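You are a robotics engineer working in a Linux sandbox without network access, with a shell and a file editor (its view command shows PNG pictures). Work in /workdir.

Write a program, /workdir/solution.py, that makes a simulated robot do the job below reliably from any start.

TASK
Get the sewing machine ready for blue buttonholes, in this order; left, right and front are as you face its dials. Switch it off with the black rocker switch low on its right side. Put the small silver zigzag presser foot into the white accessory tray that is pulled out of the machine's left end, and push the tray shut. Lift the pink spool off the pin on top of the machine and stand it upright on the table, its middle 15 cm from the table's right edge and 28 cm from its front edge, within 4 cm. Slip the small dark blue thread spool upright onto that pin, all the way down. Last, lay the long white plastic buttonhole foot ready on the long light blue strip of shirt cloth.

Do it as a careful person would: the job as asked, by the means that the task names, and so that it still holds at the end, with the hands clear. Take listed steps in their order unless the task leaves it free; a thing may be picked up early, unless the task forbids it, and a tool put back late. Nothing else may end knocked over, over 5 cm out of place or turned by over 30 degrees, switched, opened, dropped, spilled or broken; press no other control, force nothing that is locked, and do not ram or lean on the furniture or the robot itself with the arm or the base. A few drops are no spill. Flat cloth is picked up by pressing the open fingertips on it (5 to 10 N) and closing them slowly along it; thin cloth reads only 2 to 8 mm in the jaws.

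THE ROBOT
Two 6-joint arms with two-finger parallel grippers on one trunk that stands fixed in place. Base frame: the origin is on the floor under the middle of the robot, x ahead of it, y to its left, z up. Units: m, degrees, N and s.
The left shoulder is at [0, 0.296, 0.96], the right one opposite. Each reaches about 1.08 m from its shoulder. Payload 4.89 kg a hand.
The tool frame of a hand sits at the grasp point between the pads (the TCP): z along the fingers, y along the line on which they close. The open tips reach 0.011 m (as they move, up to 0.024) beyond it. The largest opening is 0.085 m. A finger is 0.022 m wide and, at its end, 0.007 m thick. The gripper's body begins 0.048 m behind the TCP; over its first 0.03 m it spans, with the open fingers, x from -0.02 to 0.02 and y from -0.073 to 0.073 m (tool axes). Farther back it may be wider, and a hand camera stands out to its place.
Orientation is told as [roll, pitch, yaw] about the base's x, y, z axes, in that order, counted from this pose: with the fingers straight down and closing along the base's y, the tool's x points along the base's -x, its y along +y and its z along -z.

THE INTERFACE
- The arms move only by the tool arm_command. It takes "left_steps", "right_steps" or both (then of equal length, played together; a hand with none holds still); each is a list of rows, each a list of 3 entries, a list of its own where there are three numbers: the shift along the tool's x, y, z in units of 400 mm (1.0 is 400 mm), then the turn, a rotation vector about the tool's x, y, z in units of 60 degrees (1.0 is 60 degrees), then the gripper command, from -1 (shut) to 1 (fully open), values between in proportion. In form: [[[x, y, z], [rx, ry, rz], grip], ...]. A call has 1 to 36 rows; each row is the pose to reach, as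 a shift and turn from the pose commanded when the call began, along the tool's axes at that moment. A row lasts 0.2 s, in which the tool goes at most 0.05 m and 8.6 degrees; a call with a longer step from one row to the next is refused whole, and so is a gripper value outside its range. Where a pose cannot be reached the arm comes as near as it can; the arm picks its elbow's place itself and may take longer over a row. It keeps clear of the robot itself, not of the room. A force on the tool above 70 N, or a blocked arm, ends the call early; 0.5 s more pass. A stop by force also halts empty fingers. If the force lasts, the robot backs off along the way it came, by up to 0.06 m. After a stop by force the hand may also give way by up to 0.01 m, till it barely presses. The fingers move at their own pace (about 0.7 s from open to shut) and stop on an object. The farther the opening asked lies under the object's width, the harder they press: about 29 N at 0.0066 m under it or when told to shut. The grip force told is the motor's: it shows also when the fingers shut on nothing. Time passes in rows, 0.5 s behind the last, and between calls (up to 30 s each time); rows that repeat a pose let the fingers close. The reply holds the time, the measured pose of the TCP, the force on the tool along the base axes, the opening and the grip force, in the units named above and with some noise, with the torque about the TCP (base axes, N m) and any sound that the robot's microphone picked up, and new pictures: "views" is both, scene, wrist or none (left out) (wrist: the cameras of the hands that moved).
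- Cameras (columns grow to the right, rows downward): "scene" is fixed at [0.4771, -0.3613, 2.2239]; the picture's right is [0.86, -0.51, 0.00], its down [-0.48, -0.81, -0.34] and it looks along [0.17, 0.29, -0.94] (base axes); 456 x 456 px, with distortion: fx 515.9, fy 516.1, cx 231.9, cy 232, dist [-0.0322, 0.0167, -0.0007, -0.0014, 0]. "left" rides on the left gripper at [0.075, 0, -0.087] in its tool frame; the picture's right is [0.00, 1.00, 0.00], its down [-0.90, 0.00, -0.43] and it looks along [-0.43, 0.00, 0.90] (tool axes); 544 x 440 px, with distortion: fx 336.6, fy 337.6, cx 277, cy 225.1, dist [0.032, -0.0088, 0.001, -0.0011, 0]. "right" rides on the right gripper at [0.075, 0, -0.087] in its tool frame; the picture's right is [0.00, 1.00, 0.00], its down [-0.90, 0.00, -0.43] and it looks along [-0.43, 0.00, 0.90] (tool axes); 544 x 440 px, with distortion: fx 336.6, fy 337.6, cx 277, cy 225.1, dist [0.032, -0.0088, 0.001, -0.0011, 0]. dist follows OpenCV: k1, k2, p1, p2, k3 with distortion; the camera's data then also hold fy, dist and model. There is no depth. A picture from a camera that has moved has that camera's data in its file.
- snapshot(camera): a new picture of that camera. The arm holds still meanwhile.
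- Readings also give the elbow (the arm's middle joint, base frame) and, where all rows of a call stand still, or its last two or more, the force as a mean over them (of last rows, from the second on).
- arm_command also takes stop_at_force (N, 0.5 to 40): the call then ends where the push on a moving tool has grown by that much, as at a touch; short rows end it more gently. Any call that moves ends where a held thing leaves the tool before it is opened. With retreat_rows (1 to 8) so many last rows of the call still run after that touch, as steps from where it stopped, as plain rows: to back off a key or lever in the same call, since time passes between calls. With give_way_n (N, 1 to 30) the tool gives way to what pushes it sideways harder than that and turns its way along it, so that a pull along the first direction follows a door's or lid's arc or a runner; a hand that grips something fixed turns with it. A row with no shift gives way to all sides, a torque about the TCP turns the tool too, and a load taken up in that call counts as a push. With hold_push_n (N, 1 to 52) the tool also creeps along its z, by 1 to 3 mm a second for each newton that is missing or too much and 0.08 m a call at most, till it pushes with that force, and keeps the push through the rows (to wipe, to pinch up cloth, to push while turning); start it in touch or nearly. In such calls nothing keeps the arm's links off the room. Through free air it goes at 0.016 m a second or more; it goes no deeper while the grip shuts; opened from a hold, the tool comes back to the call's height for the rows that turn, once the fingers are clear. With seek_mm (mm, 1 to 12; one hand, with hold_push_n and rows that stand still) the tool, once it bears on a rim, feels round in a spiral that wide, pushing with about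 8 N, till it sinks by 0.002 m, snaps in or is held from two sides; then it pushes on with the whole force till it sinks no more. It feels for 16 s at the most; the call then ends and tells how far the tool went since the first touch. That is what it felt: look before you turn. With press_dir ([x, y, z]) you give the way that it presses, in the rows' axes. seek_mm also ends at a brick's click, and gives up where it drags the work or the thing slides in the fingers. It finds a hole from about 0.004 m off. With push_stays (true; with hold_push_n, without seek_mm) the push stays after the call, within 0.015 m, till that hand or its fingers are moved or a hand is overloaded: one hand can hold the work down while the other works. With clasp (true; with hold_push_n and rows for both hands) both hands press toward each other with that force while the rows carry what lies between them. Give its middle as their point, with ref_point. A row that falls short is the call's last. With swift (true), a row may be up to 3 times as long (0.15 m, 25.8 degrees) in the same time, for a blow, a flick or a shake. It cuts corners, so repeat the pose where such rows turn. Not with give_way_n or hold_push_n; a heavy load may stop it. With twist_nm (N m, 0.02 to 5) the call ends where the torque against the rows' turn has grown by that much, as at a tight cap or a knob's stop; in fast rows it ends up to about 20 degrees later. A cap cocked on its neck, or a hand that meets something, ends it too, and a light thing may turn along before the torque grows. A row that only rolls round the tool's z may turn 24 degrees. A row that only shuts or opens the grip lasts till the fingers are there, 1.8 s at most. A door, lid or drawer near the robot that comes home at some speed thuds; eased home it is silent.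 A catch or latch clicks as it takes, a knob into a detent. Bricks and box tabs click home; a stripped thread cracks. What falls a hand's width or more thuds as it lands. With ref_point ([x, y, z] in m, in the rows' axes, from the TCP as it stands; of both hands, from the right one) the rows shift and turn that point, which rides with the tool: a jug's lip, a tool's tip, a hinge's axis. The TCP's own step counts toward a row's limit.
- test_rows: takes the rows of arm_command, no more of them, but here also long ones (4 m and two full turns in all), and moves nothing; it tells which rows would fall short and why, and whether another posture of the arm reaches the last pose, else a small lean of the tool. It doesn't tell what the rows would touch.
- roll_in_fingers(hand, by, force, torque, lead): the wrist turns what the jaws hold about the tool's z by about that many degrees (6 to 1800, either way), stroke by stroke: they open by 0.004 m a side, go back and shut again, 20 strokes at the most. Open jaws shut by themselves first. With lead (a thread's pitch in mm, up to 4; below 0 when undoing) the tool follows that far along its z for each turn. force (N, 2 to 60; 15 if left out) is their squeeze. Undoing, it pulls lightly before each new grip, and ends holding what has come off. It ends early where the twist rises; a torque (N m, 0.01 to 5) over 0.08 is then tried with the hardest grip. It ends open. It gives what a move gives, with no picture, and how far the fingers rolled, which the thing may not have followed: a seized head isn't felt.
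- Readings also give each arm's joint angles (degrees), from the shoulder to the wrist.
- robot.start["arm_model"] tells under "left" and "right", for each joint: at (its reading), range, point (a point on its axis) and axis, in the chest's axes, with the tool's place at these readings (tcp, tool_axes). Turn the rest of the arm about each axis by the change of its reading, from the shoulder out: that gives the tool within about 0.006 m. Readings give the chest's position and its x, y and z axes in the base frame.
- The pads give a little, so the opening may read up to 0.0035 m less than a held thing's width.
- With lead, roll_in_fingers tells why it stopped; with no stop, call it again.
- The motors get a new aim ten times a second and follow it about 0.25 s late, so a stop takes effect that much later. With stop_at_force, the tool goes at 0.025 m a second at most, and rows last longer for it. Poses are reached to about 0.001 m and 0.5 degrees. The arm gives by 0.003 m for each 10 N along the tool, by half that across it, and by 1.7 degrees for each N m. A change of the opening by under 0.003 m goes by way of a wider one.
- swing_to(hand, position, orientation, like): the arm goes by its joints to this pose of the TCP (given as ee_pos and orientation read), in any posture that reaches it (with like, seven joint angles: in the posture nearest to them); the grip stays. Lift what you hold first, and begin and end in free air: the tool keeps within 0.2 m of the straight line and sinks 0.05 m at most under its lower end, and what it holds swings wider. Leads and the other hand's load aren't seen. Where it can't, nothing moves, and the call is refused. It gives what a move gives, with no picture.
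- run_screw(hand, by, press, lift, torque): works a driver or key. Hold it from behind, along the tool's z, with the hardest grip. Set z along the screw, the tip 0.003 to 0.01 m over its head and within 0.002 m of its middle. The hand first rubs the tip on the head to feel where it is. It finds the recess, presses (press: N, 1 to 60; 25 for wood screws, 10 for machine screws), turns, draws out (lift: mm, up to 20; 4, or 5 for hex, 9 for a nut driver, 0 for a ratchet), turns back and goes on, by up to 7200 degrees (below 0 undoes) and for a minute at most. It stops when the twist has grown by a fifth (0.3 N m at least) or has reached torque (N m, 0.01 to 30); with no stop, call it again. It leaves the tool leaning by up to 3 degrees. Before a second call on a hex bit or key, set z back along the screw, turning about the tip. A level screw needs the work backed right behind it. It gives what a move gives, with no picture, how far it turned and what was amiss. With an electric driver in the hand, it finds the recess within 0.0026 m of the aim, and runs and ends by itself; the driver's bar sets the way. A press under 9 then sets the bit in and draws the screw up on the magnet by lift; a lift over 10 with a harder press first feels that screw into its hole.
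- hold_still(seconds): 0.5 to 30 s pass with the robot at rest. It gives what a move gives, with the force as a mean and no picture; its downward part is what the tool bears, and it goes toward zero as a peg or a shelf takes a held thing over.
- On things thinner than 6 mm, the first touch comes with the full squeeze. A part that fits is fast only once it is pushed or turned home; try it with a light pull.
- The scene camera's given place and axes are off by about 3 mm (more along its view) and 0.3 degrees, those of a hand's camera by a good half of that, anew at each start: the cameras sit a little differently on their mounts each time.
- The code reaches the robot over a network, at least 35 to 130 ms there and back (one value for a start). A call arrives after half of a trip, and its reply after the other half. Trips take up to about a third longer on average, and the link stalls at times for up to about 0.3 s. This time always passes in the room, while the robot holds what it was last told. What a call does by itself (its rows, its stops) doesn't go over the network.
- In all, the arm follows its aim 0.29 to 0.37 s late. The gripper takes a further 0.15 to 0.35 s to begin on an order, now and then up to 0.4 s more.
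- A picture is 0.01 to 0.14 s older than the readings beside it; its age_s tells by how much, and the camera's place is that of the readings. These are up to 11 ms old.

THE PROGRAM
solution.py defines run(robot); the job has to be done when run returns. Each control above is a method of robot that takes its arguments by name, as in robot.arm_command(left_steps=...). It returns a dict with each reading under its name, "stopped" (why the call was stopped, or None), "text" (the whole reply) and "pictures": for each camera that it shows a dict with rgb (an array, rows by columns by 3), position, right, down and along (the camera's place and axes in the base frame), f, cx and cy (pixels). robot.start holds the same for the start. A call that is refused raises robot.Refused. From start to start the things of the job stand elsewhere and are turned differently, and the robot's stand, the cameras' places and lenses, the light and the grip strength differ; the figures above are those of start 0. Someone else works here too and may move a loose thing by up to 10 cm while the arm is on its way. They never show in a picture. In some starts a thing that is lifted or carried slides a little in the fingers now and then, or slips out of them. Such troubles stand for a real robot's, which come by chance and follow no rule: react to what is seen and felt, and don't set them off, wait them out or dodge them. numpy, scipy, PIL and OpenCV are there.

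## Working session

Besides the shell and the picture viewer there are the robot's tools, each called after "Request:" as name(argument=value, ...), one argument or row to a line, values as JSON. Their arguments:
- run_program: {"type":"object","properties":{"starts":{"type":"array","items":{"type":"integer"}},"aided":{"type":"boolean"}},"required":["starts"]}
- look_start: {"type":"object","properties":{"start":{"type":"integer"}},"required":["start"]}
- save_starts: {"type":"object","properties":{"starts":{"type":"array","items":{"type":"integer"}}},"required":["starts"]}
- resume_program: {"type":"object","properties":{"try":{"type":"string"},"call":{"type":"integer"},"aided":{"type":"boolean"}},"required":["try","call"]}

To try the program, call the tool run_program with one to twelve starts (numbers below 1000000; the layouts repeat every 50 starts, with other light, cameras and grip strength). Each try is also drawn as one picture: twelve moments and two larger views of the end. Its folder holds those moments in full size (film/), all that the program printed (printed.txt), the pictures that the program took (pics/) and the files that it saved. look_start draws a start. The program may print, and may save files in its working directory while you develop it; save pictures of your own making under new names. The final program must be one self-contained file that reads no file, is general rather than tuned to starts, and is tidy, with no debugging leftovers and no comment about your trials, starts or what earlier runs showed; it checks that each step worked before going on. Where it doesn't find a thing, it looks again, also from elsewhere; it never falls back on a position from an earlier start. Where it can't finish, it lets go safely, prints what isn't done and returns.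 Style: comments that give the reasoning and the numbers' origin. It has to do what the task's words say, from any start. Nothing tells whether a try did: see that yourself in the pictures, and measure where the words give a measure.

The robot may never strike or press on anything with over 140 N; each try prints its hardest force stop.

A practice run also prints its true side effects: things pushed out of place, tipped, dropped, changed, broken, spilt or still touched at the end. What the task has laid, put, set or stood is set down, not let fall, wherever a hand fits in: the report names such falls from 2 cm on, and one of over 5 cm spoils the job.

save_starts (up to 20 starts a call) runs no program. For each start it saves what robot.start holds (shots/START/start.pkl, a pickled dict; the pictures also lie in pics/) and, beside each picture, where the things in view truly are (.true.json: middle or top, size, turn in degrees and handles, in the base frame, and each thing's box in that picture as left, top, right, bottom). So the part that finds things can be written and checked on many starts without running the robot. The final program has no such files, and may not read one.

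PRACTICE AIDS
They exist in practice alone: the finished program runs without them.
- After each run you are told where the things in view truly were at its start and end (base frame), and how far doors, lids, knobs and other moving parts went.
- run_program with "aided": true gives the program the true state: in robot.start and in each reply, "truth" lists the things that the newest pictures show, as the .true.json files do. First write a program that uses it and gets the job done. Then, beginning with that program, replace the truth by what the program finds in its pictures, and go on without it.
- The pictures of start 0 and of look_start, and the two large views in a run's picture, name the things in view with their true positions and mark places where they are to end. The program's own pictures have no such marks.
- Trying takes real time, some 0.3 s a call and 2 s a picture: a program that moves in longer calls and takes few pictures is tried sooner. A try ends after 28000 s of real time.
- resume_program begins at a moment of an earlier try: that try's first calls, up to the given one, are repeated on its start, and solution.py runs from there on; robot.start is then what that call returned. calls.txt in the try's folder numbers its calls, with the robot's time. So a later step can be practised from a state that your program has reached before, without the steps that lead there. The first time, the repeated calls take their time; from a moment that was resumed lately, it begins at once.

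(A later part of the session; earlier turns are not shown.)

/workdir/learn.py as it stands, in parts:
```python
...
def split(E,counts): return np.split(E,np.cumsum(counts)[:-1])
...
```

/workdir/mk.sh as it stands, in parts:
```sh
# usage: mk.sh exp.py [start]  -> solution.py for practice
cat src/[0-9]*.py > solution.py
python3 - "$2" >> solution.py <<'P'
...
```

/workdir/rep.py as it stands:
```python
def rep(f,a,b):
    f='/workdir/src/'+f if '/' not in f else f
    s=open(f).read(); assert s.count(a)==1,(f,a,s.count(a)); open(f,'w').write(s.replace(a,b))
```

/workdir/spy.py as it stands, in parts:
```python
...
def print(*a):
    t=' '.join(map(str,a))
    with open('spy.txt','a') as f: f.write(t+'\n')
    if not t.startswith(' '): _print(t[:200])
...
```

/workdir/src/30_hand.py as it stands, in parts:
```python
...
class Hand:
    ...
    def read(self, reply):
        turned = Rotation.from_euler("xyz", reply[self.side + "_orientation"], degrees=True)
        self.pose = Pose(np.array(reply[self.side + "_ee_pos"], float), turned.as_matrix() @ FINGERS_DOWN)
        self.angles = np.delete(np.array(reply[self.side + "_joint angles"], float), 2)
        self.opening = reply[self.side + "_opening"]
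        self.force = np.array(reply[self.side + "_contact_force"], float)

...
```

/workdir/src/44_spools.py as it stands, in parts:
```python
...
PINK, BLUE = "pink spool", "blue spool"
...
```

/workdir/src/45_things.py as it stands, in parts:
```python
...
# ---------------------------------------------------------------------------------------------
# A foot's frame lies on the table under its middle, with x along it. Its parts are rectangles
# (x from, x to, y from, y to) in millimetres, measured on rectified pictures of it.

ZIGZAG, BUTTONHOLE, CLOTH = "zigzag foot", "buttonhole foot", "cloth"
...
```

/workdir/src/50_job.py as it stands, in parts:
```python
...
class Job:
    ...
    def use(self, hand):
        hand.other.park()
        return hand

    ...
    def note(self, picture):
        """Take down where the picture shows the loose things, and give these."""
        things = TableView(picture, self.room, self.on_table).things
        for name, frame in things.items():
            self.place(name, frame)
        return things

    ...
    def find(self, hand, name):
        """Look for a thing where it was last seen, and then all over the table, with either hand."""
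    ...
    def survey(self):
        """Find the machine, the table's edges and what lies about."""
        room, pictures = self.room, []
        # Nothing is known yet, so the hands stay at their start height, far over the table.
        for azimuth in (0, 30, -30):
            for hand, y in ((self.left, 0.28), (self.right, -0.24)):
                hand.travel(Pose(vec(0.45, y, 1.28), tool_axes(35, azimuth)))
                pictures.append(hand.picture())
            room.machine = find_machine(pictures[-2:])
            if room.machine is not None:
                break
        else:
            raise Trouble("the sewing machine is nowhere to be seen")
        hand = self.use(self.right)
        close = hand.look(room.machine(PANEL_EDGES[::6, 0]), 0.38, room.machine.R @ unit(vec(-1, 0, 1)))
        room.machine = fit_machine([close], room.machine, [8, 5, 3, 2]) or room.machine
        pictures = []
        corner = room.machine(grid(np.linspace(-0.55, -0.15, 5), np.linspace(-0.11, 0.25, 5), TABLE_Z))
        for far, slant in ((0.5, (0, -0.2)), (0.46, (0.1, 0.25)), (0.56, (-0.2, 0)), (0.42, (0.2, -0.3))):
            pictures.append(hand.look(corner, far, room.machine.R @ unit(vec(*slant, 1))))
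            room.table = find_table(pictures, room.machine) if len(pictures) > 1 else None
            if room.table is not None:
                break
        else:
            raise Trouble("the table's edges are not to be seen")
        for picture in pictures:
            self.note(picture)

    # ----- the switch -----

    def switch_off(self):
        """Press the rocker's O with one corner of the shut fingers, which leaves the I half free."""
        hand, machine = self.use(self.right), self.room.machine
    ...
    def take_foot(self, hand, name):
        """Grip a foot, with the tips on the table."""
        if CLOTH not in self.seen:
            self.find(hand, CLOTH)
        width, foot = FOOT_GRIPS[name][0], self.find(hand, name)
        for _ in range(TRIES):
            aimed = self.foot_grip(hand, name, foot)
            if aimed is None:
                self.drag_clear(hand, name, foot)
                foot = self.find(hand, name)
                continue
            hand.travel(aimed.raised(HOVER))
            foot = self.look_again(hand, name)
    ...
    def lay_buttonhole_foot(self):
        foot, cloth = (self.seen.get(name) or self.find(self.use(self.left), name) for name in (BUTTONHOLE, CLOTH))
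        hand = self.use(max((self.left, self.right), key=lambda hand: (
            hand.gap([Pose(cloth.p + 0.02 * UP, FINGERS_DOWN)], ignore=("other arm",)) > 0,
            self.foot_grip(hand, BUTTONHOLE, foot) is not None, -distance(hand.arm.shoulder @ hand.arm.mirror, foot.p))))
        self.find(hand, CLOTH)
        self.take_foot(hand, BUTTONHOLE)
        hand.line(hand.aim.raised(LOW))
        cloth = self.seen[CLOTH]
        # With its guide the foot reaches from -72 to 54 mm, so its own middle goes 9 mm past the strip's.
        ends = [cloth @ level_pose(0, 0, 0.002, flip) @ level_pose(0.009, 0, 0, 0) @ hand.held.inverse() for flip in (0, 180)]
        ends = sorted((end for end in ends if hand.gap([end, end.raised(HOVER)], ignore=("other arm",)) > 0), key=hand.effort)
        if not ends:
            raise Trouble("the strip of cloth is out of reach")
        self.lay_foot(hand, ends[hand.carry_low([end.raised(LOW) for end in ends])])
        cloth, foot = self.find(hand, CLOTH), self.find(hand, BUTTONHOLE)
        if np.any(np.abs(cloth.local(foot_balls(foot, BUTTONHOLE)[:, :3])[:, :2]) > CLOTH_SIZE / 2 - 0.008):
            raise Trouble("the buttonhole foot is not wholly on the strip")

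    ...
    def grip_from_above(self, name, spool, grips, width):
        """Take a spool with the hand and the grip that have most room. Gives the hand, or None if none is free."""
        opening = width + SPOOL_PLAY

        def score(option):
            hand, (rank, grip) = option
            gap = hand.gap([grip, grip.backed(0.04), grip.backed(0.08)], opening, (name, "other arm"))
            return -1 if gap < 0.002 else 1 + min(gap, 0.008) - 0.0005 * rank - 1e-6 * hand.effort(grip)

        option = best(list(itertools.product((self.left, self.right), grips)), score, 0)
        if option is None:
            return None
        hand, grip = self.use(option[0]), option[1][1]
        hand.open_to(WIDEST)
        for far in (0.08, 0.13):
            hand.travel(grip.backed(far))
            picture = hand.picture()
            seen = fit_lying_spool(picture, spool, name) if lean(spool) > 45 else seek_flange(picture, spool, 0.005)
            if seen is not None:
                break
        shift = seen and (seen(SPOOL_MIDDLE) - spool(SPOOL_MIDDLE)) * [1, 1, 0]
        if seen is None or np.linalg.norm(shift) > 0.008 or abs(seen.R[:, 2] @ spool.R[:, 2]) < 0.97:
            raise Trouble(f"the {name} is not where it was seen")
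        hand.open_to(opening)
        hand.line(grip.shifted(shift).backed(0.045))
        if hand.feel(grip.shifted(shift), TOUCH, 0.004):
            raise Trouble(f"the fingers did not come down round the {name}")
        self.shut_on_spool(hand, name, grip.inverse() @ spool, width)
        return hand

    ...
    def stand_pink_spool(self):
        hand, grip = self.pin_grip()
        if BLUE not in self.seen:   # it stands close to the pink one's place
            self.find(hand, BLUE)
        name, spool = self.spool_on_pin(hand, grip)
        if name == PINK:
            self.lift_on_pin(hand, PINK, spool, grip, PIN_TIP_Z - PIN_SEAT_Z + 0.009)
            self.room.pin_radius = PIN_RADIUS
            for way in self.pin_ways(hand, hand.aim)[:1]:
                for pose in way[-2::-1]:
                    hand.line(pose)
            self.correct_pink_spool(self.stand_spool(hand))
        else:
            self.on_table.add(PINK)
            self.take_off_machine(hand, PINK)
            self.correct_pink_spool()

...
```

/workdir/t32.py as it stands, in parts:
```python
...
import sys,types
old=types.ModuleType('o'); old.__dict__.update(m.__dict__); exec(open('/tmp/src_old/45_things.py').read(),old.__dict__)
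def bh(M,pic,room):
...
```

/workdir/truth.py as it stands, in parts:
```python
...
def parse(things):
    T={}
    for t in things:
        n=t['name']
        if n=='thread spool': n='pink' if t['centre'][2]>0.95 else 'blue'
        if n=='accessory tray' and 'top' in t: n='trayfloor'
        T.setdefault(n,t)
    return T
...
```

```bash
cd /workdir; python3 - <<'P'
from rep import rep
rep('50_job.py','''        if CLOTH not in self.seen:
            self.find(hand, CLOTH)
''','')
rep('50_job.py','''        if BLUE not in self.seen:   # it stands close to the pink one's place
            self.find(hand, BLUE)
''','')
rep('50_job.py','''        foot, cloth = (self.seen.get(name) or self.find(self.use(self.left), name) for name in (BUTTONHOLE, CLOTH))
''','''        foot, cloth = self.seen[BUTTONHOLE], self.seen[CLOTH]
''')
rep('50_job.py','''        for picture in pictures:
            self.note(picture)

''','''        for picture in pictures:
            self.note(picture)
        for name in (CLOTH, BUTTONHOLE, BLUE):   # the hands have to keep clear of these from the first step on
            if name not in self.seen:
                self.find(hand, name)

''')
rep('44_spools.py','''    return None




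def find_on''','''    return None


def find_on''')
# blank lines between the parts
import glob
fs=sorted(glob.glob('src/[0-9]*.py'))
for f in fs:
    s=open(f).read().rstrip('\n')+('\n' if f==fs[-1] else '\n\n\n'); open(f,'w').write(s)
rep('45_things.py',"# A foot's frame lies on the table under its middle, with x along it. Its parts are rectangles\n# (x from, x to, y from, y to) in millimetres, measured on rectified pictures of it.",
"# A foot's frame lies on the table under its middle, with x along it toward its toes. Its parts are\n# rectangles (x from, x to, y from, y to) in millimetres, measured on rectified pictures of it.")
P
cat > unused.py <<'P'
import ast,re,collections,glob
s=''.join(open(f).read() for f in sorted(glob.glob('/workdir/src/[0-9]*.py')))
t=ast.parse(s); names=set()
for n in ast.walk(t):
    if isinstance(n,(ast.FunctionDef,ast.ClassDef)): names.add(n.name)
    elif isinstance(n,ast.Name) and isinstance(n.ctx,ast.Store): names.add(n.id)
    elif isinstance(n,ast.Attribute) and isinstance(n.ctx,ast.Store): names.add(n.attr)
    elif isinstance(n,ast.alias): names.add(n.asname or n.name)
    elif isinstance(n,ast.arg): names.add(n.arg)
used=collections.Counter([n.id for n in ast.walk(t) if isinstance(n,ast.Name) and isinstance(n.ctx,ast.Load)]+[n.attr for n in ast.walk(t) if isinstance(n,ast.Attribute) and isinstance(n.ctx,ast.Load)])
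print('unused',sorted(n for n in names if not used[n]))
import builtins
print('undefined',sorted({n.id for n in ast.walk(t) if isinstance(n,ast.Name) and isinstance(n.ctx,ast.Load)}-names-set(dir(builtins))))
print('long',[(i+1,len(l)) for i,l in enumerate(s.split('\n')) if len(l)>130], len(s.split('\n')))
P
python3 unused.py; bash mk.sh e0.py
```

```text
unused ['_', '__call__', '__matmul__', 'run']
undefined ['trouble']
long [(1249, 132), (2039, 139)] 2174
```

```bash
cd /workdir; for f in runs/03[123]*/spy.txt; do grep -B2 "zigzag foot slipped" $f | head -2 | sed 's/  */ /g' | cut -d' ' -f5-8 | tr '\n' ' ' | grep . | sed "s|^|${f:5:12} |"; done; sed 's/  */ /g' runs/033_start139/spy.txt | grep -v snapshot | grep -B4 -A34 "zigzag foot slipped" | cut -c1-130 | grep -v "find$"
```

```text
031_start116 10 [0.7594, 0.2141, 0.8004] 10 [0.7831, 0.2244, 0.8025] 
032_start115 2 [0.5638, 0.2562, 0.8012] 7 [0.5638, 0.2561, 0.8013] 
032_start122 17 [0.7343, 0.2236, 0.8017] 5 [0.7339, 0.2249, 0.883] 
032_start126 23 [0.7963, 0.1734, 0.8623] 7 [0.827, 0.1739, 0.8616] 
033_start135 2 [0.7017, 0.3301, 0.802] 14 [0.7017, 0.3301, 0.8021] 
033_start137 2 [0.5814, 0.2355, 0.8005] 9 [0.6823, 0.2296, 0.8017] 
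033_start139 14 [0.5849, 0.272, 0.8014] 14 [0.678, 0.3193, 0.8019] 
 49 109.1 l 1 [0.4871, 0.2196, 0.7846] [0.1, -0.2, -163.8] F [-0.6, 0.2, 3.6] w 0.0157 take_foot
 50 110.2 l 2 [0.487, 0.2202, 0.8023] [0.1, -0.3, -163.8] F [0.2, -0.3, -0.3] w 0.0157 stow_zigzag_foot
 51 115.6 l 14 [0.5849, 0.272, 0.8014] [-0.1, -0.3, -82.0] F [0.2, -0.3, -0.1] w 0.0157 stow_zigzag_foot
 52 119.0 l 14 [0.678, 0.3193, 0.8019] [-0.1, 0.0, -4.9] F [0.1, -0.2, 0.7] w 0.0001 stopped in row 14 (left hand): the held thing
Trouble: the zigzag foot slipped out of the fingers.
 53 120.8 l 5 [0.6775, 0.3199, 0.8903] [-0.1, 0.0, -5.1] F [0.4, -0.3, -0.2] w 0.0001 rise
 55 127.4 l 21 [0.78, 0.3911, 0.9301] [0.3, 20.0, 104.7] F [-0.6, 0.3, -0.3] w 0.0001 foot_in_tray
 56 129.3 l 1 [0.7802, 0.3913, 0.9299] [0.3, 20.1, 104.7] F [1.7, 0.1, 0.5] w 0.0853 foot_in_tray
 = bin_change 0.0 0.0s
 = note blue - | butt [0.5919 0.194 ] -133 | clot - | zigz [0.6628 0.316 ] -37 2.5s
 62 141.8 l 21 [0.667, 0.3132, 0.8528] [0.0, 0.2, -37.0] F [0.1, 0.6, 0.7] w 0.0853 take_foot
 = note blue - | butt - | clot - | zigz [0.6623 0.3172] -38 2.6s
 64 146.1 l 1 [0.667, 0.3131, 0.853] [0.0, 0.2, -36.9] F [0.0, -0.5, -0.6] w 0.0299 take_foot
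 65 147.4 l 3 [0.6672, 0.3146, 0.7983] [-0.2, -0.2, -37.9] F [0.1, 0.0, -0.1] w 0.0299 take_foot
 66 150.7 l 16 stop=2.5 [0.6662, 0.3142, 0.7834] [-0.2, -0.2, -37.9] F [0.0, -0.5, 0.0] w 0.0299 TOUCH take_foot
 67 152.0 l 1 [0.6663, 0.3142, 0.7843] [-0.1, -0.2, -37.9] F [-0.1, 0.9, 1.6] w 0.0122 take_foot
 68 153.3 l 1 [0.6659, 0.3144, 0.7839] [0.4, -0.2, -37.9] F [-1.6, 0.6, 1.6] w 0.0 take_foot
Trouble: the fingers missed the zigzag foot.
 69 154.9 l 4 [0.666, 0.3136, 0.8525] [0.4, -0.3, -37.9] F [-0.2, 0.1, -0.6] w 0.0 rise
 71 161.8 l 23 [0.7788, 0.3914, 0.93] [-0.5, 19.4, 102.9] F [0.4, 0.0, -0.3] w 0.0 foot_in_tray
 72 162.8 l 1 [0.7808, 0.3923, 0.9301] [0.0, 19.7, 104.9] F [1.0, 0.3, 0.3] w 0.0 foot_in_tray
 73 164.9 l 1 [0.7807, 0.3923, 0.9301] [0.0, 19.7, 104.9] F [0.3, 1.0, -1.4] w 0.0853 foot_in_tray
 = bin_change 0.0 0.0s
 = note blue - | butt [0.5935 0.1949] -133 | clot - | zigz [0.7102 0.3761] -39 2.4s
 79 176.2 l 12 [0.6567, 0.4682, 0.8179] [0.3, 67.9, 120.2] F [0.5, 0.4, -0.1] w 0.0853 drag_clear
 = note blue - | butt [0.5943 0.1941] -128 | clot - | zigz [0.7103 0.3776] -38 2.5s
 81 180.7 l 1 [0.6567, 0.4682, 0.818] [0.4, 67.8, 120.3] F [0.4, 0.1, -0.5] w 0.0 drag_clear
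 82 182.4 l 5 [0.6982, 0.3945, 0.7932] [0.5, 68.1, 120.6] F [-0.3, 0.7, 0.0] w 0.0 drag_clear
 83 185.6 l 18 stop=2.5 [0.6992, 0.3954, 0.7847] [0.5, 68.1, 120.6] F [0.3, 0.3, 0.8] w 0.0 TOUCH drag_clear
 84 188.6 l 11 [0.649, 0.3956, 0.7828] [0.4, 68.1, 120.6] F [-0.1, 0.7, 0.2] w 0.0 drag_clear
 85 190.3 l 5 [0.6071, 0.4682, 0.8164] [0.4, 68.2, 120.6] F [-0.5, 0.4, -0.2] w 0.0 drag_clear
 = note blue - | butt - | clot - | zigz [0.6924 0.3769] -37 2.9s
 91 205.9 l 18 [0.66, 0.3766, 0.8762] [0.0, -20.0, 0.0] F [0.9, 0.0, 0.0] w 0.0847 drag_clear
 = note blue - | butt - | clot - | zigz [0.6909 0.3775] -40 2.9s
 93 210.9 l 1 [0.66, 0.3766, 0.8763] [-0.1, -20.0, 0.1] F [0.1, 0.0, -1.0] w 0.0 drag_clear
```

```bash
cd /workdir && ls && wc -l src/*.py && cat mk.sh && cat e0.py && ls runs | tail -15
```

```text
aided.py
calib.pkl
calib_test.py
dev.py
e0.py
e1.py
e10.py
e2.py
e3.py
e4.py
e5.py
e6.py
e7.py
e8.py
e9.py
ev.sh
geo.py
kin.py
learn.py
mk.sh
mont.py
pics
reach.py
rep.py
rocker.pkl
runlog.py
runs
sets.py
setup.py
short.sh
shots
solution.py
spy.py
src
src_bak_0200
src_bak_0340
src_bak_0510
start0
t1.py
t10.py
t11.py
t12.py
t13.py
t13b.py
t14.py
t15.py
t16.py
t17.py
t18.py
t2.py
t20.py
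t21.py
t22.py
t23.py
t24.py
t25.py
t26.py
t27.py
t28.py
t29.py
t3.py
t30.py
t31.py
t32.py
t4.py
t5.py
t6.py
t7.py
t8.py
t9.py
tab.py
toes.pkl
truth.py
unused.py
v
zz.py
zz2.py
zz3.py
zz4.py
   122 src/00_head.py
   154 src/10_picture.py
   120 src/20_arm.py
    86 src/25_room.py
   316 src/30_hand.py
   136 src/40_machine.py
    57 src/42_parts.py
   159 src/44_spools.py
   220 src/45_things.py
   803 src/50_job.py
  2173 total
# usage: mk.sh exp.py [start]  -> solution.py for practice
cat src/[0-9]*.py > solution.py
python3 - "$2" >> solution.py <<'P'
import pickle,sys
if sys.argv[1]:
    s=pickle.load(open(f'/workdir/shots/{sys.argv[1]}/start.pkl','rb'))
    print('\nSTART0=',repr({k:s[k] for k in('arm_model','chest position')}))
P
cat spy.py $1 >> solution.py

032_start126
032_start127
032_start150
033_start128
033_start129
033_start130
033_start131
033_start132
033_start133
033_start134
033_start135
033_start136
033_start137
033_start139
033_start140
```

```bash
cd /workdir && cat src/50_job.py | sed -n 1,420p
```

```text
# ---------------------------------------------------------------------------------------------
# The job
# ---------------------------------------------------------------------------------------------

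TRIES = 8                      # for each step
HOVER = 0.07                   # the last look at a foot is taken from this far above the grip
LOW = 0.018                    # things are carried this high over the table, clear of the feet and the bobbin
TOUCH = 2.5                    # N, about four times the force reading's noise
PINK_PLACE = vec(0.28, 0.15, TABLE_Z)   # in the table's frame, as the task gives it

# A foot is taken from straight above, across its width: (width, places along it with the best first).
# On the zigzag foot the pads have to cover the upturned toes: held by its flat sole alone, it rolls
# over. On the buttonhole foot they keep off the tabs.
FOOT_GRIPS = {ZIGZAG: (0.016, [0.005]), BUTTONHOLE: (0.0208, [0.011, 0.025, 0.04, -0.0425])}
FOOT_PLAY = 0.014              # the fingers open by this much more than a foot's width
SPOOL_WIDTH, SPOOL_PLAY = 0.028, 0.018   # the opening on the thread; this much more leaves 8 mm beside each flange
SPOOL_OPENING = SPOOL_WIDTH + SPOOL_PLAY
SPOOL_TILTS = (52, 56, 60)
FALLEN_TILTS = (58, 64, 70, 75)   # flatter than that, the hand's body would meet the table
SEARCH_PLACES = ((0.27, 0.3), (0.27, 0.12), (0.1, 0.2), (0.15, 0.45), (0.38, 0.48), (0.58, 0.5), (0.2, 0.7))


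def spool_grip(spool, azimuth, tilt):
    """A spool is taken above its middle with slanted fingers. The steeper they are, the better they
    clear what lies on the table; from a tilt of 50 degrees on, the camera sees both the top and the
    lower end of the spool, and the flatter they are, the farther the arm reaches at the pin."""
    return putting(vec(0, 0, 0.01), spool.p + 0.036 * UP, tool_axes(tilt, azimuth, 180))


def before(grip):
    """Where the hand waits above a spool's grip."""
    return grip.raised(0.06).backed(0.03)


def over_ground(grip, width, ground):
    """The grip, drawn back as far as it takes for the pads to stay 1.5 mm over this height."""
    pads = np.vstack([gripper_balls(opening)[0] for opening in (width, width + SPOOL_PLAY)])
    low = np.min(grip(pads[:, :3])[:, 2] - 1.4 * pads[:, 3]) - ground - 0.0015   # their corners stand out of the balls
    return grip.backed(min(low, 0) / grip.R[2, 2])


def lean(frame):
    return math.degrees(math.acos(np.clip(frame.R[2, 2], -1, 1)))


def upright(hand, place, share=1.0):
    """The tool pose that brings the held spool's underside to `place` and takes its lean out."""
    spool = hand.pose @ hand.held
    axis = unit(np.cross(spool.R[:, 2], UP) + 1e-12)
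    return putting(hand.held.p, place, spin(share * lean(spool) * axis) @ hand.pose.R)


def ring(middle, radius):
    return middle + rim(radius, 0, range(0, 360, 30))[:, 0]


def distance(a, b):
    return np.linalg.norm((a - b)[:2])


def best(options, score, least=-math.inf):
    """The option with the highest score, if that is over `least`; else None."""
    scores = [score(option) for option in options]
    return options[np.argmax(scores)] if len(scores) and max(scores) > least else None


class Job:
    def __init__(self, robot):
        self.room = Room()
        self.left, self.right = Hand(robot, "left", self.room), Hand(robot, "right", self.room)
        self.left.other, self.right.other = self.right, self.left
        self.on_table = {ZIGZAG, BUTTONHOLE, BLUE, CLOTH}
        self.seen = {}          # the frames of loose things, where they were last seen
        self.fallen = set()     # the things that have slipped and have not been taken up again
        self.empty_tray = None  # what look_at_tray gave before the zigzag foot was fetched
        self.spool_hand = None  # the hand that serves the pin,
        self.spool_tilt = None  # and the tilt of its fingers there

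    def use(self, hand):
        hand.other.park()
        return hand

    def free_ways(self, hand, routes, goal):
        """The free ones of these routes for the held thing, as tool poses that end with the goal. A route's
        places are in the machine's frame."""
        ways = [[putting(hand.held.p, self.room.machine(place), goal.R) for place in route] + [goal] for route in routes]
        return [way for way in ways if hand.is_free(way, min(0.005, hand.gap([goal]) - 0.001))]

    # ----- looking -----

    def note(self, picture):
        """Take down where the picture shows the loose things, and give these."""
        things = TableView(picture, self.room, self.on_table).things
        for name, frame in things.items():
            self.place(name, frame)
        return things

    def place(self, name, frame):
        self.seen[name] = frame
        if name != CLOTH:
            self.room.things[name] = thing_balls(name, frame)

    def find(self, hand, name):
        """Look for a thing where it was last seen, and then all over the table, with either hand."""
        reach, far = (0.13, 0.42) if name == CLOTH else (0.07, 0.3)
        places = [self.seen[name].p] if name in self.seen else []
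        places += [self.room.table([x, y, TABLE_Z]) for x, y in SEARCH_PLACES]
        # A spool's thread shows only in a slanted view, and the lamp's glare moves with the view.
        slants = [unit(vec(-0.5, 0, 1)), UP] if name in THREAD_RADIUS else [UP, unit(vec(-0.5, 0, 1))]
        for place, slant in [(places[0], slant) for slant in slants] + [(p, s) for s in slants for p in places[1:]]:
            for looker in (hand, hand.other):
                try:
                    things = self.note(self.use(looker).look(ring(place, reach), far, self.room.machine.R @ slant))
                except Unreachable:
                    continue
                if name in things:
                    self.use(hand)
                    return things[name]
                break
        raise Trouble(f"the {name} is nowhere to be seen on the table")

    def look_again(self, hand, name):
        """Where a thing is now that the hand is near: someone may have moved it meanwhile. If glare or the
        picture's edge spoils this view, the hand looks from elsewhere and comes back."""
        here = hand.aim
        if name not in self.note(hand.picture()):
            self.find(hand, name)
            hand.travel(here)
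        return self.seen[name]

    def survey(self):
        """Find the machine, the table's edges and what lies about."""
        room, pictures = self.room, []
        # Nothing is known yet, so the hands stay at their start height, far over the table.
        for azimuth in (0, 30, -30):
            for hand, y in ((self.left, 0.28), (self.right, -0.24)):
                hand.travel(Pose(vec(0.45, y, 1.28), tool_axes(35, azimuth)))
                pictures.append(hand.picture())
            room.machine = find_machine(pictures[-2:])
            if room.machine is not None:
                break
        else:
            raise Trouble("the sewing machine is nowhere to be seen")
        hand = self.use(self.right)
        close = hand.look(room.machine(PANEL_EDGES[::6, 0]), 0.38, room.machine.R @ unit(vec(-1, 0, 1)))
        room.machine = fit_machine([close], room.machine, [8, 5, 3, 2]) or room.machine
        pictures = []
        corner = room.machine(grid(np.linspace(-0.55, -0.15, 5), np.linspace(-0.11, 0.25, 5), TABLE_Z))
        for far, slant in ((0.5, (0, -0.2)), (0.46, (0.1, 0.25)), (0.56, (-0.2, 0)), (0.42, (0.2, -0.3))):
            pictures.append(hand.look(corner, far, room.machine.R @ unit(vec(*slant, 1))))
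            room.table = find_table(pictures, room.machine) if len(pictures) > 1 else None
            if room.table is not None:
                break
        else:
            raise Trouble("the table's edges are not to be seen")
        for picture in pictures:
            self.note(picture)
        for name in (CLOTH, BUTTONHOLE, BLUE):   # the hands have to keep clear of these from the first step on
            if name not in self.seen:
                self.find(hand, name)

    # ----- the switch -----

    def switch_off(self):
        """Press the rocker's O with one corner of the shut fingers, which leaves the I half free."""
        hand, machine = self.use(self.right), self.room.machine
        corner, inward = vec(-FINGER_HALF_WIDTH, FINGER_THICKNESS, tip_length(0)), machine.R[:, 1]
        press = best([putting(corner, machine(SWITCH_OFF), machine.R @ tool_axes(45, azimuth)) for azimuth in (50, 60, 70)],
                     lambda pose: min(0.004, hand.gap([pose.backed(0.05), pose.backed(0.012)], 0)), 0)
        if press is None:
            raise Trouble("the switch is out of reach")
        hand.open_to(WIDEST)
        hand.travel(press.backed(0.08))
        rocker = find_rocker(hand.picture(), machine)
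        if rocker is None:
            rocker = find_rocker(hand.look(machine(SWITCH_OFF - [0, 0.03, 0]), 0.2, machine.R @ unit(vec(-1, -1, 0.7))), machine)
            hand.travel(press.backed(0.08))
        if rocker is None:
            raise Trouble("the switch is not to be seen")
        mark, on = rocker
        if on:
            press = putting(corner, mark - 0.001 * machine.R[:, 0] - 0.003 * UP, press.R)   # low, for leverage
            hand.open_to(0)
            hand.settle(press.shifted(-0.012 * inward), 0.0012)
            hand.feel(press.shifted(0.008 * inward), 8, 0.001)   # it rocks over at about 4 N, after 3 mm
            clicked = hand.clicked
            hand.line(press.shifted(-0.02 * inward))
            hand.line(press.backed(0.08))
            hand.open_to(WIDEST)
            rocker = find_rocker(hand.picture(), machine)
            if rocker[1] if rocker else not clicked:
                raise Trouble("the switch has not rocked over")

    # ----- the feet -----

    def foot_grip(self, hand, name, foot):
        """The best free pose for taking a foot, with the open tips on the table; or None."""
        width, places = FOOT_GRIPS[name]
        tips = vec(0, 0, tip_length(width + FOOT_PLAY))
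        # With the zigzag foot's heel on the camera's side, the fingers stay off the tray's high front cover.
        options = [(putting(tips, foot([along, 0, 0]), tool_axes(0, foot.yaw + flip)), rank + 10 * (name == ZIGZAG and flip > 0))
                   for rank, along in enumerate(places) for flip in (0, 180)]

        def score(option):
            pose, rank = option
            gap = min(hand.gap([pose, pose.raised(0.035)], width + FOOT_PLAY, (name, "other arm")),
                      hand.gap([pose.raised(HOVER)], WIDEST, (name, "other arm")))
            return -1 if gap < 0.002 else 1 + min(gap, 0.008) - 0.001 * rank - 1e-6 * hand.effort(pose)

        option = best(options, score, 0)
        return option and option[0]

    def drag_clear(self, hand, name, foot):
        """Draw a foot out with a fingertip on its back, to where there is room for the hand."""
        spot = foot([0.025 if name == BUTTONHOLE else 0, 0, 0.006])
        # Steep fingers press best; flat ones reach a foot that lies against the machine.
        steep = [putting(vec(0.008, 0, tip_length(0)), spot, tool_axes(20, azimuth)) for azimuth in (0, -30, 30, -60, 60)]
        flat = [putting(vec(-0.01, 0, tip_length(0)), spot - back * heading(azimuth), tool_axes(68, azimuth, 180))
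                for back in (0, 0.004) for azimuth in (0, -30, 30, -60, 60)]

        def room(press):
            return min(0.01, hand.gap([press.backed(0.09), press, press.shifted(shift)], 0, (name,)))

        for length, azimuth in itertools.product((0.03, 0.05, 0.08), (180, 150, -150, 120, -120, 90, -90, 60, -60, 0)):
            shift = length * self.room.machine.R @ heading(azimuth)
            way = [share * shift for share in np.linspace(0, 1, round(length / 0.005) + 1)]
            gaps = [self.room.gap(foot_balls(foot.shifted(step), name), NO_LOAD, (name,)) for step in way]
            if min(gaps) < min(gaps[0] - 0.001, 0.005) or gaps[-1] < 0.02 or not self.foot_grip(hand, name, foot.shifted(shift)):
                continue
            press = best(steep, room, 0.002) or best(flat, room, 0.002)
            if press is not None:
                break
        else:
            raise Trouble(f"there is no room to take the {name}")
        hand.travel(press.backed(0.09))
        if distance(self.look_again(hand, name).p, foot.p) > 0.004:
            return
        hand.open_to(0)
        hand.line(press.raised(0.01))
        hand.feel(press.raised(-0.008), TOUCH, 0.001)
        pressed = hand.aim.raised(-0.001)   # the arm's give makes about 3 N of this millimetre
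        hand.free_move([pressed.shifted(step) for step in way])
        hand.line(hand.aim.backed(0.09))
        self.place(name, foot.shifted(shift))

    def take_foot(self, hand, name):
        """Grip a foot, with the tips on the table."""
        width, foot = FOOT_GRIPS[name][0], self.find(hand, name)
        for _ in range(TRIES):
            aimed = self.foot_grip(hand, name, foot)
            if aimed is None:
                self.drag_clear(hand, name, foot)
                foot = self.find(hand, name)
                continue
            hand.travel(aimed.raised(HOVER))
            foot = self.look_again(hand, name)
            grip = self.foot_grip(hand, name, foot)
            if grip and distance(grip.p, aimed.p) < 0.015 and angle_between(grip, aimed) < 20:
                break
        else:
            raise Trouble(f"the {name} is not where it was seen")
        hand.open_to(width + FOOT_PLAY)
        hand.settle(grip.raised(0.015), 0.0012)
        if not hand.feel(grip.raised(-0.008), TOUCH) or hand.pose.p[2] > grip.p[2] + 0.003:
            raise Trouble(f"the fingertips did not come down beside the {name}")
        # The tips stay on the table, as the zigzag foot's sole is only 2 mm thick; but they must not
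        # press on the cloth, which they would pinch up. They reach 1 mm farther as they shut.
        if np.all(np.abs(self.seen[CLOTH].local(grip.p)[:2]) < CLOTH_SIZE / 2 + 0.025):
            hand.line(hand.aim.raised(0.002))
        hand.open_to(width - 0.004)   # a light grip first lets the foot turn into line
        hand.open_to(0)
        if not 0.4 * width < hand.opening < width + 0.003:
            raise Trouble(f"the fingers missed the {name}")
        hand.hold(name, grip.inverse() @ foot)
        self.room.things.pop(name)

    def lay_foot(self, hand, end):
        """From close above it, bring the tool down to `end` and leave the held foot there."""
        name, foot = hand.holding, end @ hand.held
        hand.feel(end.raised(-0.008), TOUCH)
        if hand.pose.p[2] > end.p[2] + 0.004:   # one end hangs down: let the table turn it level
            hand.feel(end.raised(-0.008), 2 * TOUCH)
        hand.line(hand.aim.raised(0.001))
        hand.let_go(FOOT_GRIPS[name][0] + FOOT_PLAY)
        hand.line(end.raised(HOVER))
        self.place(name, foot)

    def look_at_tray(self):
        """A picture from above the tray, the place it was taken from, and where it shows the tray's end."""
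        hand, machine = self.use(self.left), self.room.machine
        end = TRAY_SHUT_Y + self.room.tray_out
        points = machine(grid(np.linspace(-0.08, 0.02, 4), np.linspace(max(end - 0.12, 0.25), end + 0.02, 5), TRAY_TOP_Z + 0.003))
        for far, slant in ((0.19, (0, 0)), (0.25, (-0.15, 0.1)), (0.3, (-0.3, 0.2))):
            picture = hand.look(points, far, machine.R @ unit(vec(*slant, 1)))
            tray = find_tray(picture, machine)
            if tray is not None:
                self.room.tray_out = tray[1]
                return picture, hand.aim, machine.shifted(machine.R @ vec(tray[0], tray[1] - TRAY_TRAVEL, 0))
        raise Trouble("the tray is not to be seen")

    def stow_zigzag_foot(self):
        hand = self.use(self.left)
        if self.empty_tray is None:
            self.empty_tray = self.look_at_tray()
        elif self.foot_in_tray():
            return
        if self.room.tray_out < TRAY_TRAVEL - 0.015:
            raise Trouble("the tray is not pulled out")
        tray = self.empty_tray[2]
        self.take_foot(hand, ZIGZAG)
        held = hand.held
        hand.line(hand.aim.raised(LOW))
        # The hand fits only between the machine's head and the tray's end cap, closing along the tray
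        # and nearly upright; it leans back as little as the reach asks for.
        over, inside, down = TRAY_TOP_Z + 0.014, BIN_FLOOR_Z + 0.04, BIN_FLOOR_Z + 0.02

        def at(x, tilt, roll, z):
            return putting(held.p, tray([x, 0.303, z]), tray.R @ tool_axes(tilt, 0, roll))

        def score(option):
            gap = hand.gap([at(*option, z) for z in (over, inside, down + 0.003)], hand.opening + 0.005)
            return min(gap, 0.002) - 1e-5 * option[1] - 0.01 * abs(option[0] - np.mean(BIN_X))

        option = best(list(itertools.product((-0.043, -0.041, -0.039, -0.037), range(0, 19, 3), (0, 180))), score, -0.005)
        if option is None:
            raise Trouble("the tray is out of reach")
        # It is hoisted far enough in front of the tray for the hand to fit in there, should it slip. The bin's
        # back wall is low. So it goes straight on down, a little off the front cover, and is lined up only there.
        routes = [[(x, y, TABLE_Z + LOW), (x, y, over)] for x in (-0.14, -0.17) for y in (0.3, 0.26, 0.34)]
        hand.hoist(self.free_ways(hand, routes, at(*option, over)), at(*option, over))
        hand.line(at(*option, inside).shifted(0.004 * tray.R[:, 0]))
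        hand.settle(at(*option, inside), 0.001)
        hand.feel(at(*option, BIN_FLOOR_Z - 0.003), 3, 0.002)
        if hand.pose(held.p)[2] > down + 0.004:
            raise Trouble("the zigzag foot did not go down into the tray")
        hand.line(hand.aim.raised(0.001))
        hand.let_go(hand.opening + 0.006)
        hand.line(at(*option, over + 0.01))
        if not self.foot_in_tray():
            raise Trouble("the zigzag foot does not show in the tray")

    def foot_in_tray(self):
        empty, viewpoint, tray = self.empty_tray
        self.left.travel(viewpoint)
        self.left.open_to(WIDEST)
        # The foot covers 5 cm2, of which some may be hidden or as grey as the bin.
        if bin_change(empty, self.left.picture(), tray) > 1e-4:
            self.on_table.discard(ZIGZAG)
        return ZIGZAG not in self.on_table

    def shut_tray(self):
        """Push the middle of the end cap, below its grip, with one corner of the shut fingers."""
        hand, machine = self.use(self.left), self.room.machine
        corner, end = vec(-FINGER_HALF_WIDTH, -FINGER_THICKNESS, tip_length(0)), TRAY_SHUT_Y + self.room.tray_out

        def at(azimuth, y):
            return putting(corner, machine([-0.035, y, 0.81]), machine.R @ tool_axes(45, azimuth))

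        azimuth = best((-80, -65, -50, -35), lambda a: min(0.01, hand.gap(
            [at(a, end + 0.025).raised(0.06), at(a, end + 0.025), at(a, TRAY_SHUT_Y)], 0, ("tray",))), 0)
        if azimuth is None:
            raise Trouble("the tray's end is out of reach")
        hand.open_to(0)
        hand.travel(at(azimuth, end + 0.025).raised(0.06))
        hand.line(at(azimuth, end + 0.025))
        hand.feel(at(azimuth, TRAY_SHUT_Y - 0.009), 15, 0.004)   # it slides at a few newtons
        self.room.tray_out = machine.local(hand.pose(corner))[1] - TRAY_SHUT_Y
        hand.line(at(azimuth, TRAY_SHUT_Y + self.room.tray_out + 0.05))
        self.look_at_tray()
        if self.room.tray_out > 0.003:
            raise Trouble("the tray has not gone all the way in")

    def lay_buttonhole_foot(self):
        foot, cloth = self.seen[BUTTONHOLE], self.seen[CLOTH]
        hand = self.use(max((self.left, self.right), key=lambda hand: (
            hand.gap([Pose(cloth.p + 0.02 * UP, FINGERS_DOWN)], ignore=("other arm",)) > 0,
            self.foot_grip(hand, BUTTONHOLE, foot) is not None, -distance(hand.arm.shoulder @ hand.arm.mirror, foot.p))))
        self.find(hand, CLOTH)
        self.take_foot(hand, BUTTONHOLE)
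        hand.line(hand.aim.raised(LOW))
        cloth = self.seen[CLOTH]
        # With its guide the foot reaches from -72 to 54 mm, so its own middle goes 9 mm past the strip's.
        ends = [cloth @ level_pose(0, 0, 0.002, flip) @ level_pose(0.009, 0, 0, 0) @ hand.held.inverse() for flip in (0, 180)]
        ends = sorted((end for end in ends if hand.gap([end, end.raised(HOVER)], ignore=("other arm",)) > 0), key=hand.effort)
        if not ends:
            raise Trouble("the strip of cloth is out of reach")
        self.lay_foot(hand, ends[hand.carry_low([end.raised(LOW) for end in ends])])
        cloth, foot = self.find(hand, CLOTH), self.find(hand, BUTTONHOLE)
        if np.any(np.abs(cloth.local(foot_balls(foot, BUTTONHOLE)[:, :3])[:, :2]) > CLOTH_SIZE / 2 - 0.008):
            raise Trouble("the buttonhole foot is not wholly on the strip")

    # ----- the spools -----

    def pin_grip(self):
        """The hand for the spools, and its grip on a spool that sits on the pin."""
        seat = self.room.machine.raised(PIN_SEAT_Z)

        def score(option):
            hand, azimuth, tilt = option
            grip = spool_grip(seat, azimuth, tilt)
            gap = hand.gap([grip, grip.raised(0.07), before(grip)], WIDEST, ("pin", "other arm"))
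            if gap < 0.002:
                return -1
            # Keep the elbow bent and the roll off its limit, so that there is room for corrections.
            angles = hand.arm.joints(grip.raised(0.07))
            return (1000 * min(gap, 0.01) + min(angles[2], 50) / 5 + min(175 - abs(angles[5]), 15) / 3
                    + 5 * (angles[4] < 90) + 4 * (hand is self.right) + (60 - tilt) / 2)

        option = best(list(itertools.product((self.right, self.left), range(-90, 91, 5), SPOOL_TILTS)), score, 0)
        if option is None:
            raise Trouble("the pin is out of reach")
        self.spool_hand, azimuth, self.spool_tilt = option
        return self.use(self.spool_hand), spool_grip(seat, azimuth, self.spool_tilt)

    def table_grips(self, hand, name, spool, tilt):
        """The free grips on a spool that stands on the table, each with a score."""
        grips = []
        for azimuth in range(-130, 131, 10):
            grip = spool_grip(spool, azimuth, tilt)
            gap = hand.gap([grip, grip.raised(0.05), before(grip)], SPOOL_OPENING, (name, "other arm"))
```

```bash
cd /workdir && cat spy.py; cat e0.py; cat ev.sh; cat short.sh
```

```text
# ---- development only ----
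import pickle,sys,time,traceback
LOG=[]
_print=print
def print(*a):
    t=' '.join(map(str,a))
    with open('spy.txt','a') as f: f.write(t+'\n')
    if not t.startswith(' '): _print(t[:200])
def _where():
    return '/'.join(f.name for f in traceback.extract_stack() if hasattr(Job,f.name) and f.name not in('attempt','__init__','note','use'))
class Spy:
    def __init__(s,robot):
        s.r=robot; s.start={**globals().get('START0',{}),**robot.start}; s.Refused=robot.Refused; s.T={}; s.take(robot.start); s.n=0; s.last={}; s.job=None
    def take(s,r):
        th=r.get('truth')
        if isinstance(th,dict): th=th['things']
        s.now=th
        for t in th or []:
            n=t['name']
            if n=='thread spool':
                s.T['spools']=[u for u in th if u['name']==n]; continue
            if n=='accessory tray' and 'top' in t: n='trayfloor'
            s.T[n]=t
    def arm_command(s,**k):
        r=s.r.arm_command(**k); s.n+=1; h='left' if 'left_steps' in k else 'right'
        extra=[l for l in r['text'].split('\n') if not l.startswith(('left_','right_','time_s','chest'))]
        st=(r['stopped'] or ''); st='TOUCH' if 'as much as was asked' in st else st[:110]
        print(' ',s.n,r['time_s'],h[0],len(k[h+'_steps']),*[f'{a[:4]}={b}' for a,b in k.items() if 'steps' not in a and 'dir' not in a],r[h+'_ee_pos'],r[h+'_orientation'],'F',r[h+'_contact_force'],'w',r[h+'_opening'],st,*[l for l in extra if 'heard' in l or 'seek' in l or 'felt' in l or 'short' in l],_where().split('/')[-1])
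        s.watch(r)
        s.last[h]={k:v for k,v in r.items() if k.startswith(h)}
        return r
    def watch(s,r):
        th=r.get('truth') or []
        if isinstance(th,dict): th=th['things']
        old=s.__dict__.setdefault('old',{})
        for n in ('zigzag presser foot','white buttonhole foot','shirt placket strip','thread spool'):
            now=[(t['centre'],t.get('tilt')) for t in th if t['name']==n and abs(t['centre'][2]-.799)>.001]
            for c,tl in now:
                far=min(np.linalg.norm(np.array(c)-r[h+'_ee_pos']) for h in('left','right') if h+'_ee_pos' in r)
                if n in old and old[n] and len(old[n])>=len(now) and min(np.linalg.norm(np.array(c)-o[0]) for o in old[n])>.004 and far>.05: print('   ! MOVED',n,old[n],'->',c,tl)
            if len(now)>=len(old.get(n,[])): old[n]=now
    def test_rows(s,**k):
        r=s.r.test_rows(**k); s.n+=1
        if 'every row' not in r['text']: print(' ',s.n,'TEST',r['text'][:250])
        return r
    def snapshot(s,camera):
        r=s.r.snapshot(camera=camera); s.n+=1; s.take(r); j=s.job; tag=_where() or s.tag
        LOG.append(dict(n=s.n,camera=camera,tag=tag,truth=s.now,last=s.last.get(camera,{k:v for k,v in s.start.items() if k.startswith(camera)}),
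             machine=j and j.room.machine and tuple(j.room.machine),table=j and j.room.table and tuple(j.room.table),tray_out=j and j.room.tray_out,on_table=j and set(j.on_table)))
        pickle.dump(LOG,open('log.pkl','wb'))
        print(' ',s.n,'snapshot',camera,tag)
        return r
    tag=''
def _r(v):
    if isinstance(v,Pose): return f'P{v.p.round(4).tolist()} yaw {v.yaw:.1f} lean {np.degrees(v.R[:2,2]).round(1).tolist()}'
    if isinstance(v,np.ndarray): return str(v.round(4).tolist())
    if isinstance(v,(tuple,list)): return '('+', '.join(_r(x) for x in v)+')'
    if isinstance(v,dict): return '{'+', '.join(f'{k}: {_r(x)}' for k,x in v.items())+'}'
    return str(v)
def _trace(name):
    f=globals()[name]
    def g(*a,**k):
        t=time.process_time(); v=f(*a,**k); print('   =',name,_r(v),f'{time.process_time()-t:.1f}s'); return v
    globals()[name]=g
for _n in('find_mount_error','fit_machine','find_table','find_rocker','find_tray','bin_change','fit_held_spool','label_contrast'): _trace(_n)
NAMES={ZIGZAG:'zigzag presser foot',BUTTONHOLE:'white buttonhole foot',CLOTH:'shirt placket strip'}
ORACLE=set()
_note=Job.note
def note(self,picture):
    t0=time.process_time(); things=_note(self,picture); spy=self.left.robot; out=[]
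    for name in self.on_table:
        ts=[t for t in spy.now or [] if t['name']==NAMES.get(name,'thread spool') and t['centre'][2]<.9]
        f=things.get(name)
        if name in ORACLE and ts and picture.shows(np.array(ts[0]['centre'])):
            things[name]=level_pose(*ts[0]['centre'][:2],TABLE_Z,ts[0]['yaw']-90); self.place(name,things[name])
        if f is None: out.append(f'{name[:4]} -'+('?' if ts else '')); continue
        if not ts: out.append(f'{name[:4]} {f.p[:2].round(4)} {f.yaw:.0f}'+' LYING'*(lean(f)>45)); continue
        mid=f(SPOOL_MIDDLE) if name in THREAD_RADIUS else f.p
        t=min(ts,key=lambda t:distance(np.array(t['centre']),f.p))
        out.append(f"{name[:4]} {f.p[:2].round(3)} err {((mid-t['centre'])[:2]*1000).round(1)}"+(f" LYING {azimuth_of(f.R[:,2]):.0f} (tilt {t['tilt']})" if lean(f)>45 else f" tilt {t['tilt']}" if t.get('tilt') else '')+(f" {(f.yaw-t['yaw']+180)%180-90:.0f}" if name in BODY else ''))
    print('   = note',' | '.join(sorted(out)),f'{time.process_time()-t0:.1f}s')
    return things
Job.note=note
_init=Job.__init__
def init(self,robot): _init(self,robot); robot.job=self
Job.__init__=init
_run=run
def run(robot): _run(Spy(robot))

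# ev.sh before after dirs...
B=$1; A=$2; shift; shift
for d in "$@"; do if grep -q "^Trouble\|^Stopped" $d/spy.txt; then echo "== $d"; sed 's/  */ /g' $d/spy.txt | grep -v "snapshot" | sed 's/stopped in row \([0-9]*\) ([a-z]* hand):/row \1/; s/; the commanded pose.* / /' | cut -c1-190 | grep -B$B -A$A "^Trouble\|^Stopped"; fi; done
sed -E "s/stopped in row ([0-9]+) \((left|right) hand\): the force on the tool changed by as muc[a-z ]*/TOUCH\1/; s/ \[\]$//; s/'stop_at_force'/saf/; s/'size': \[[^]]*\], //g; s/'name': //g; s/ \{\} / /" $1 | cut -c1-${2:-200}
```

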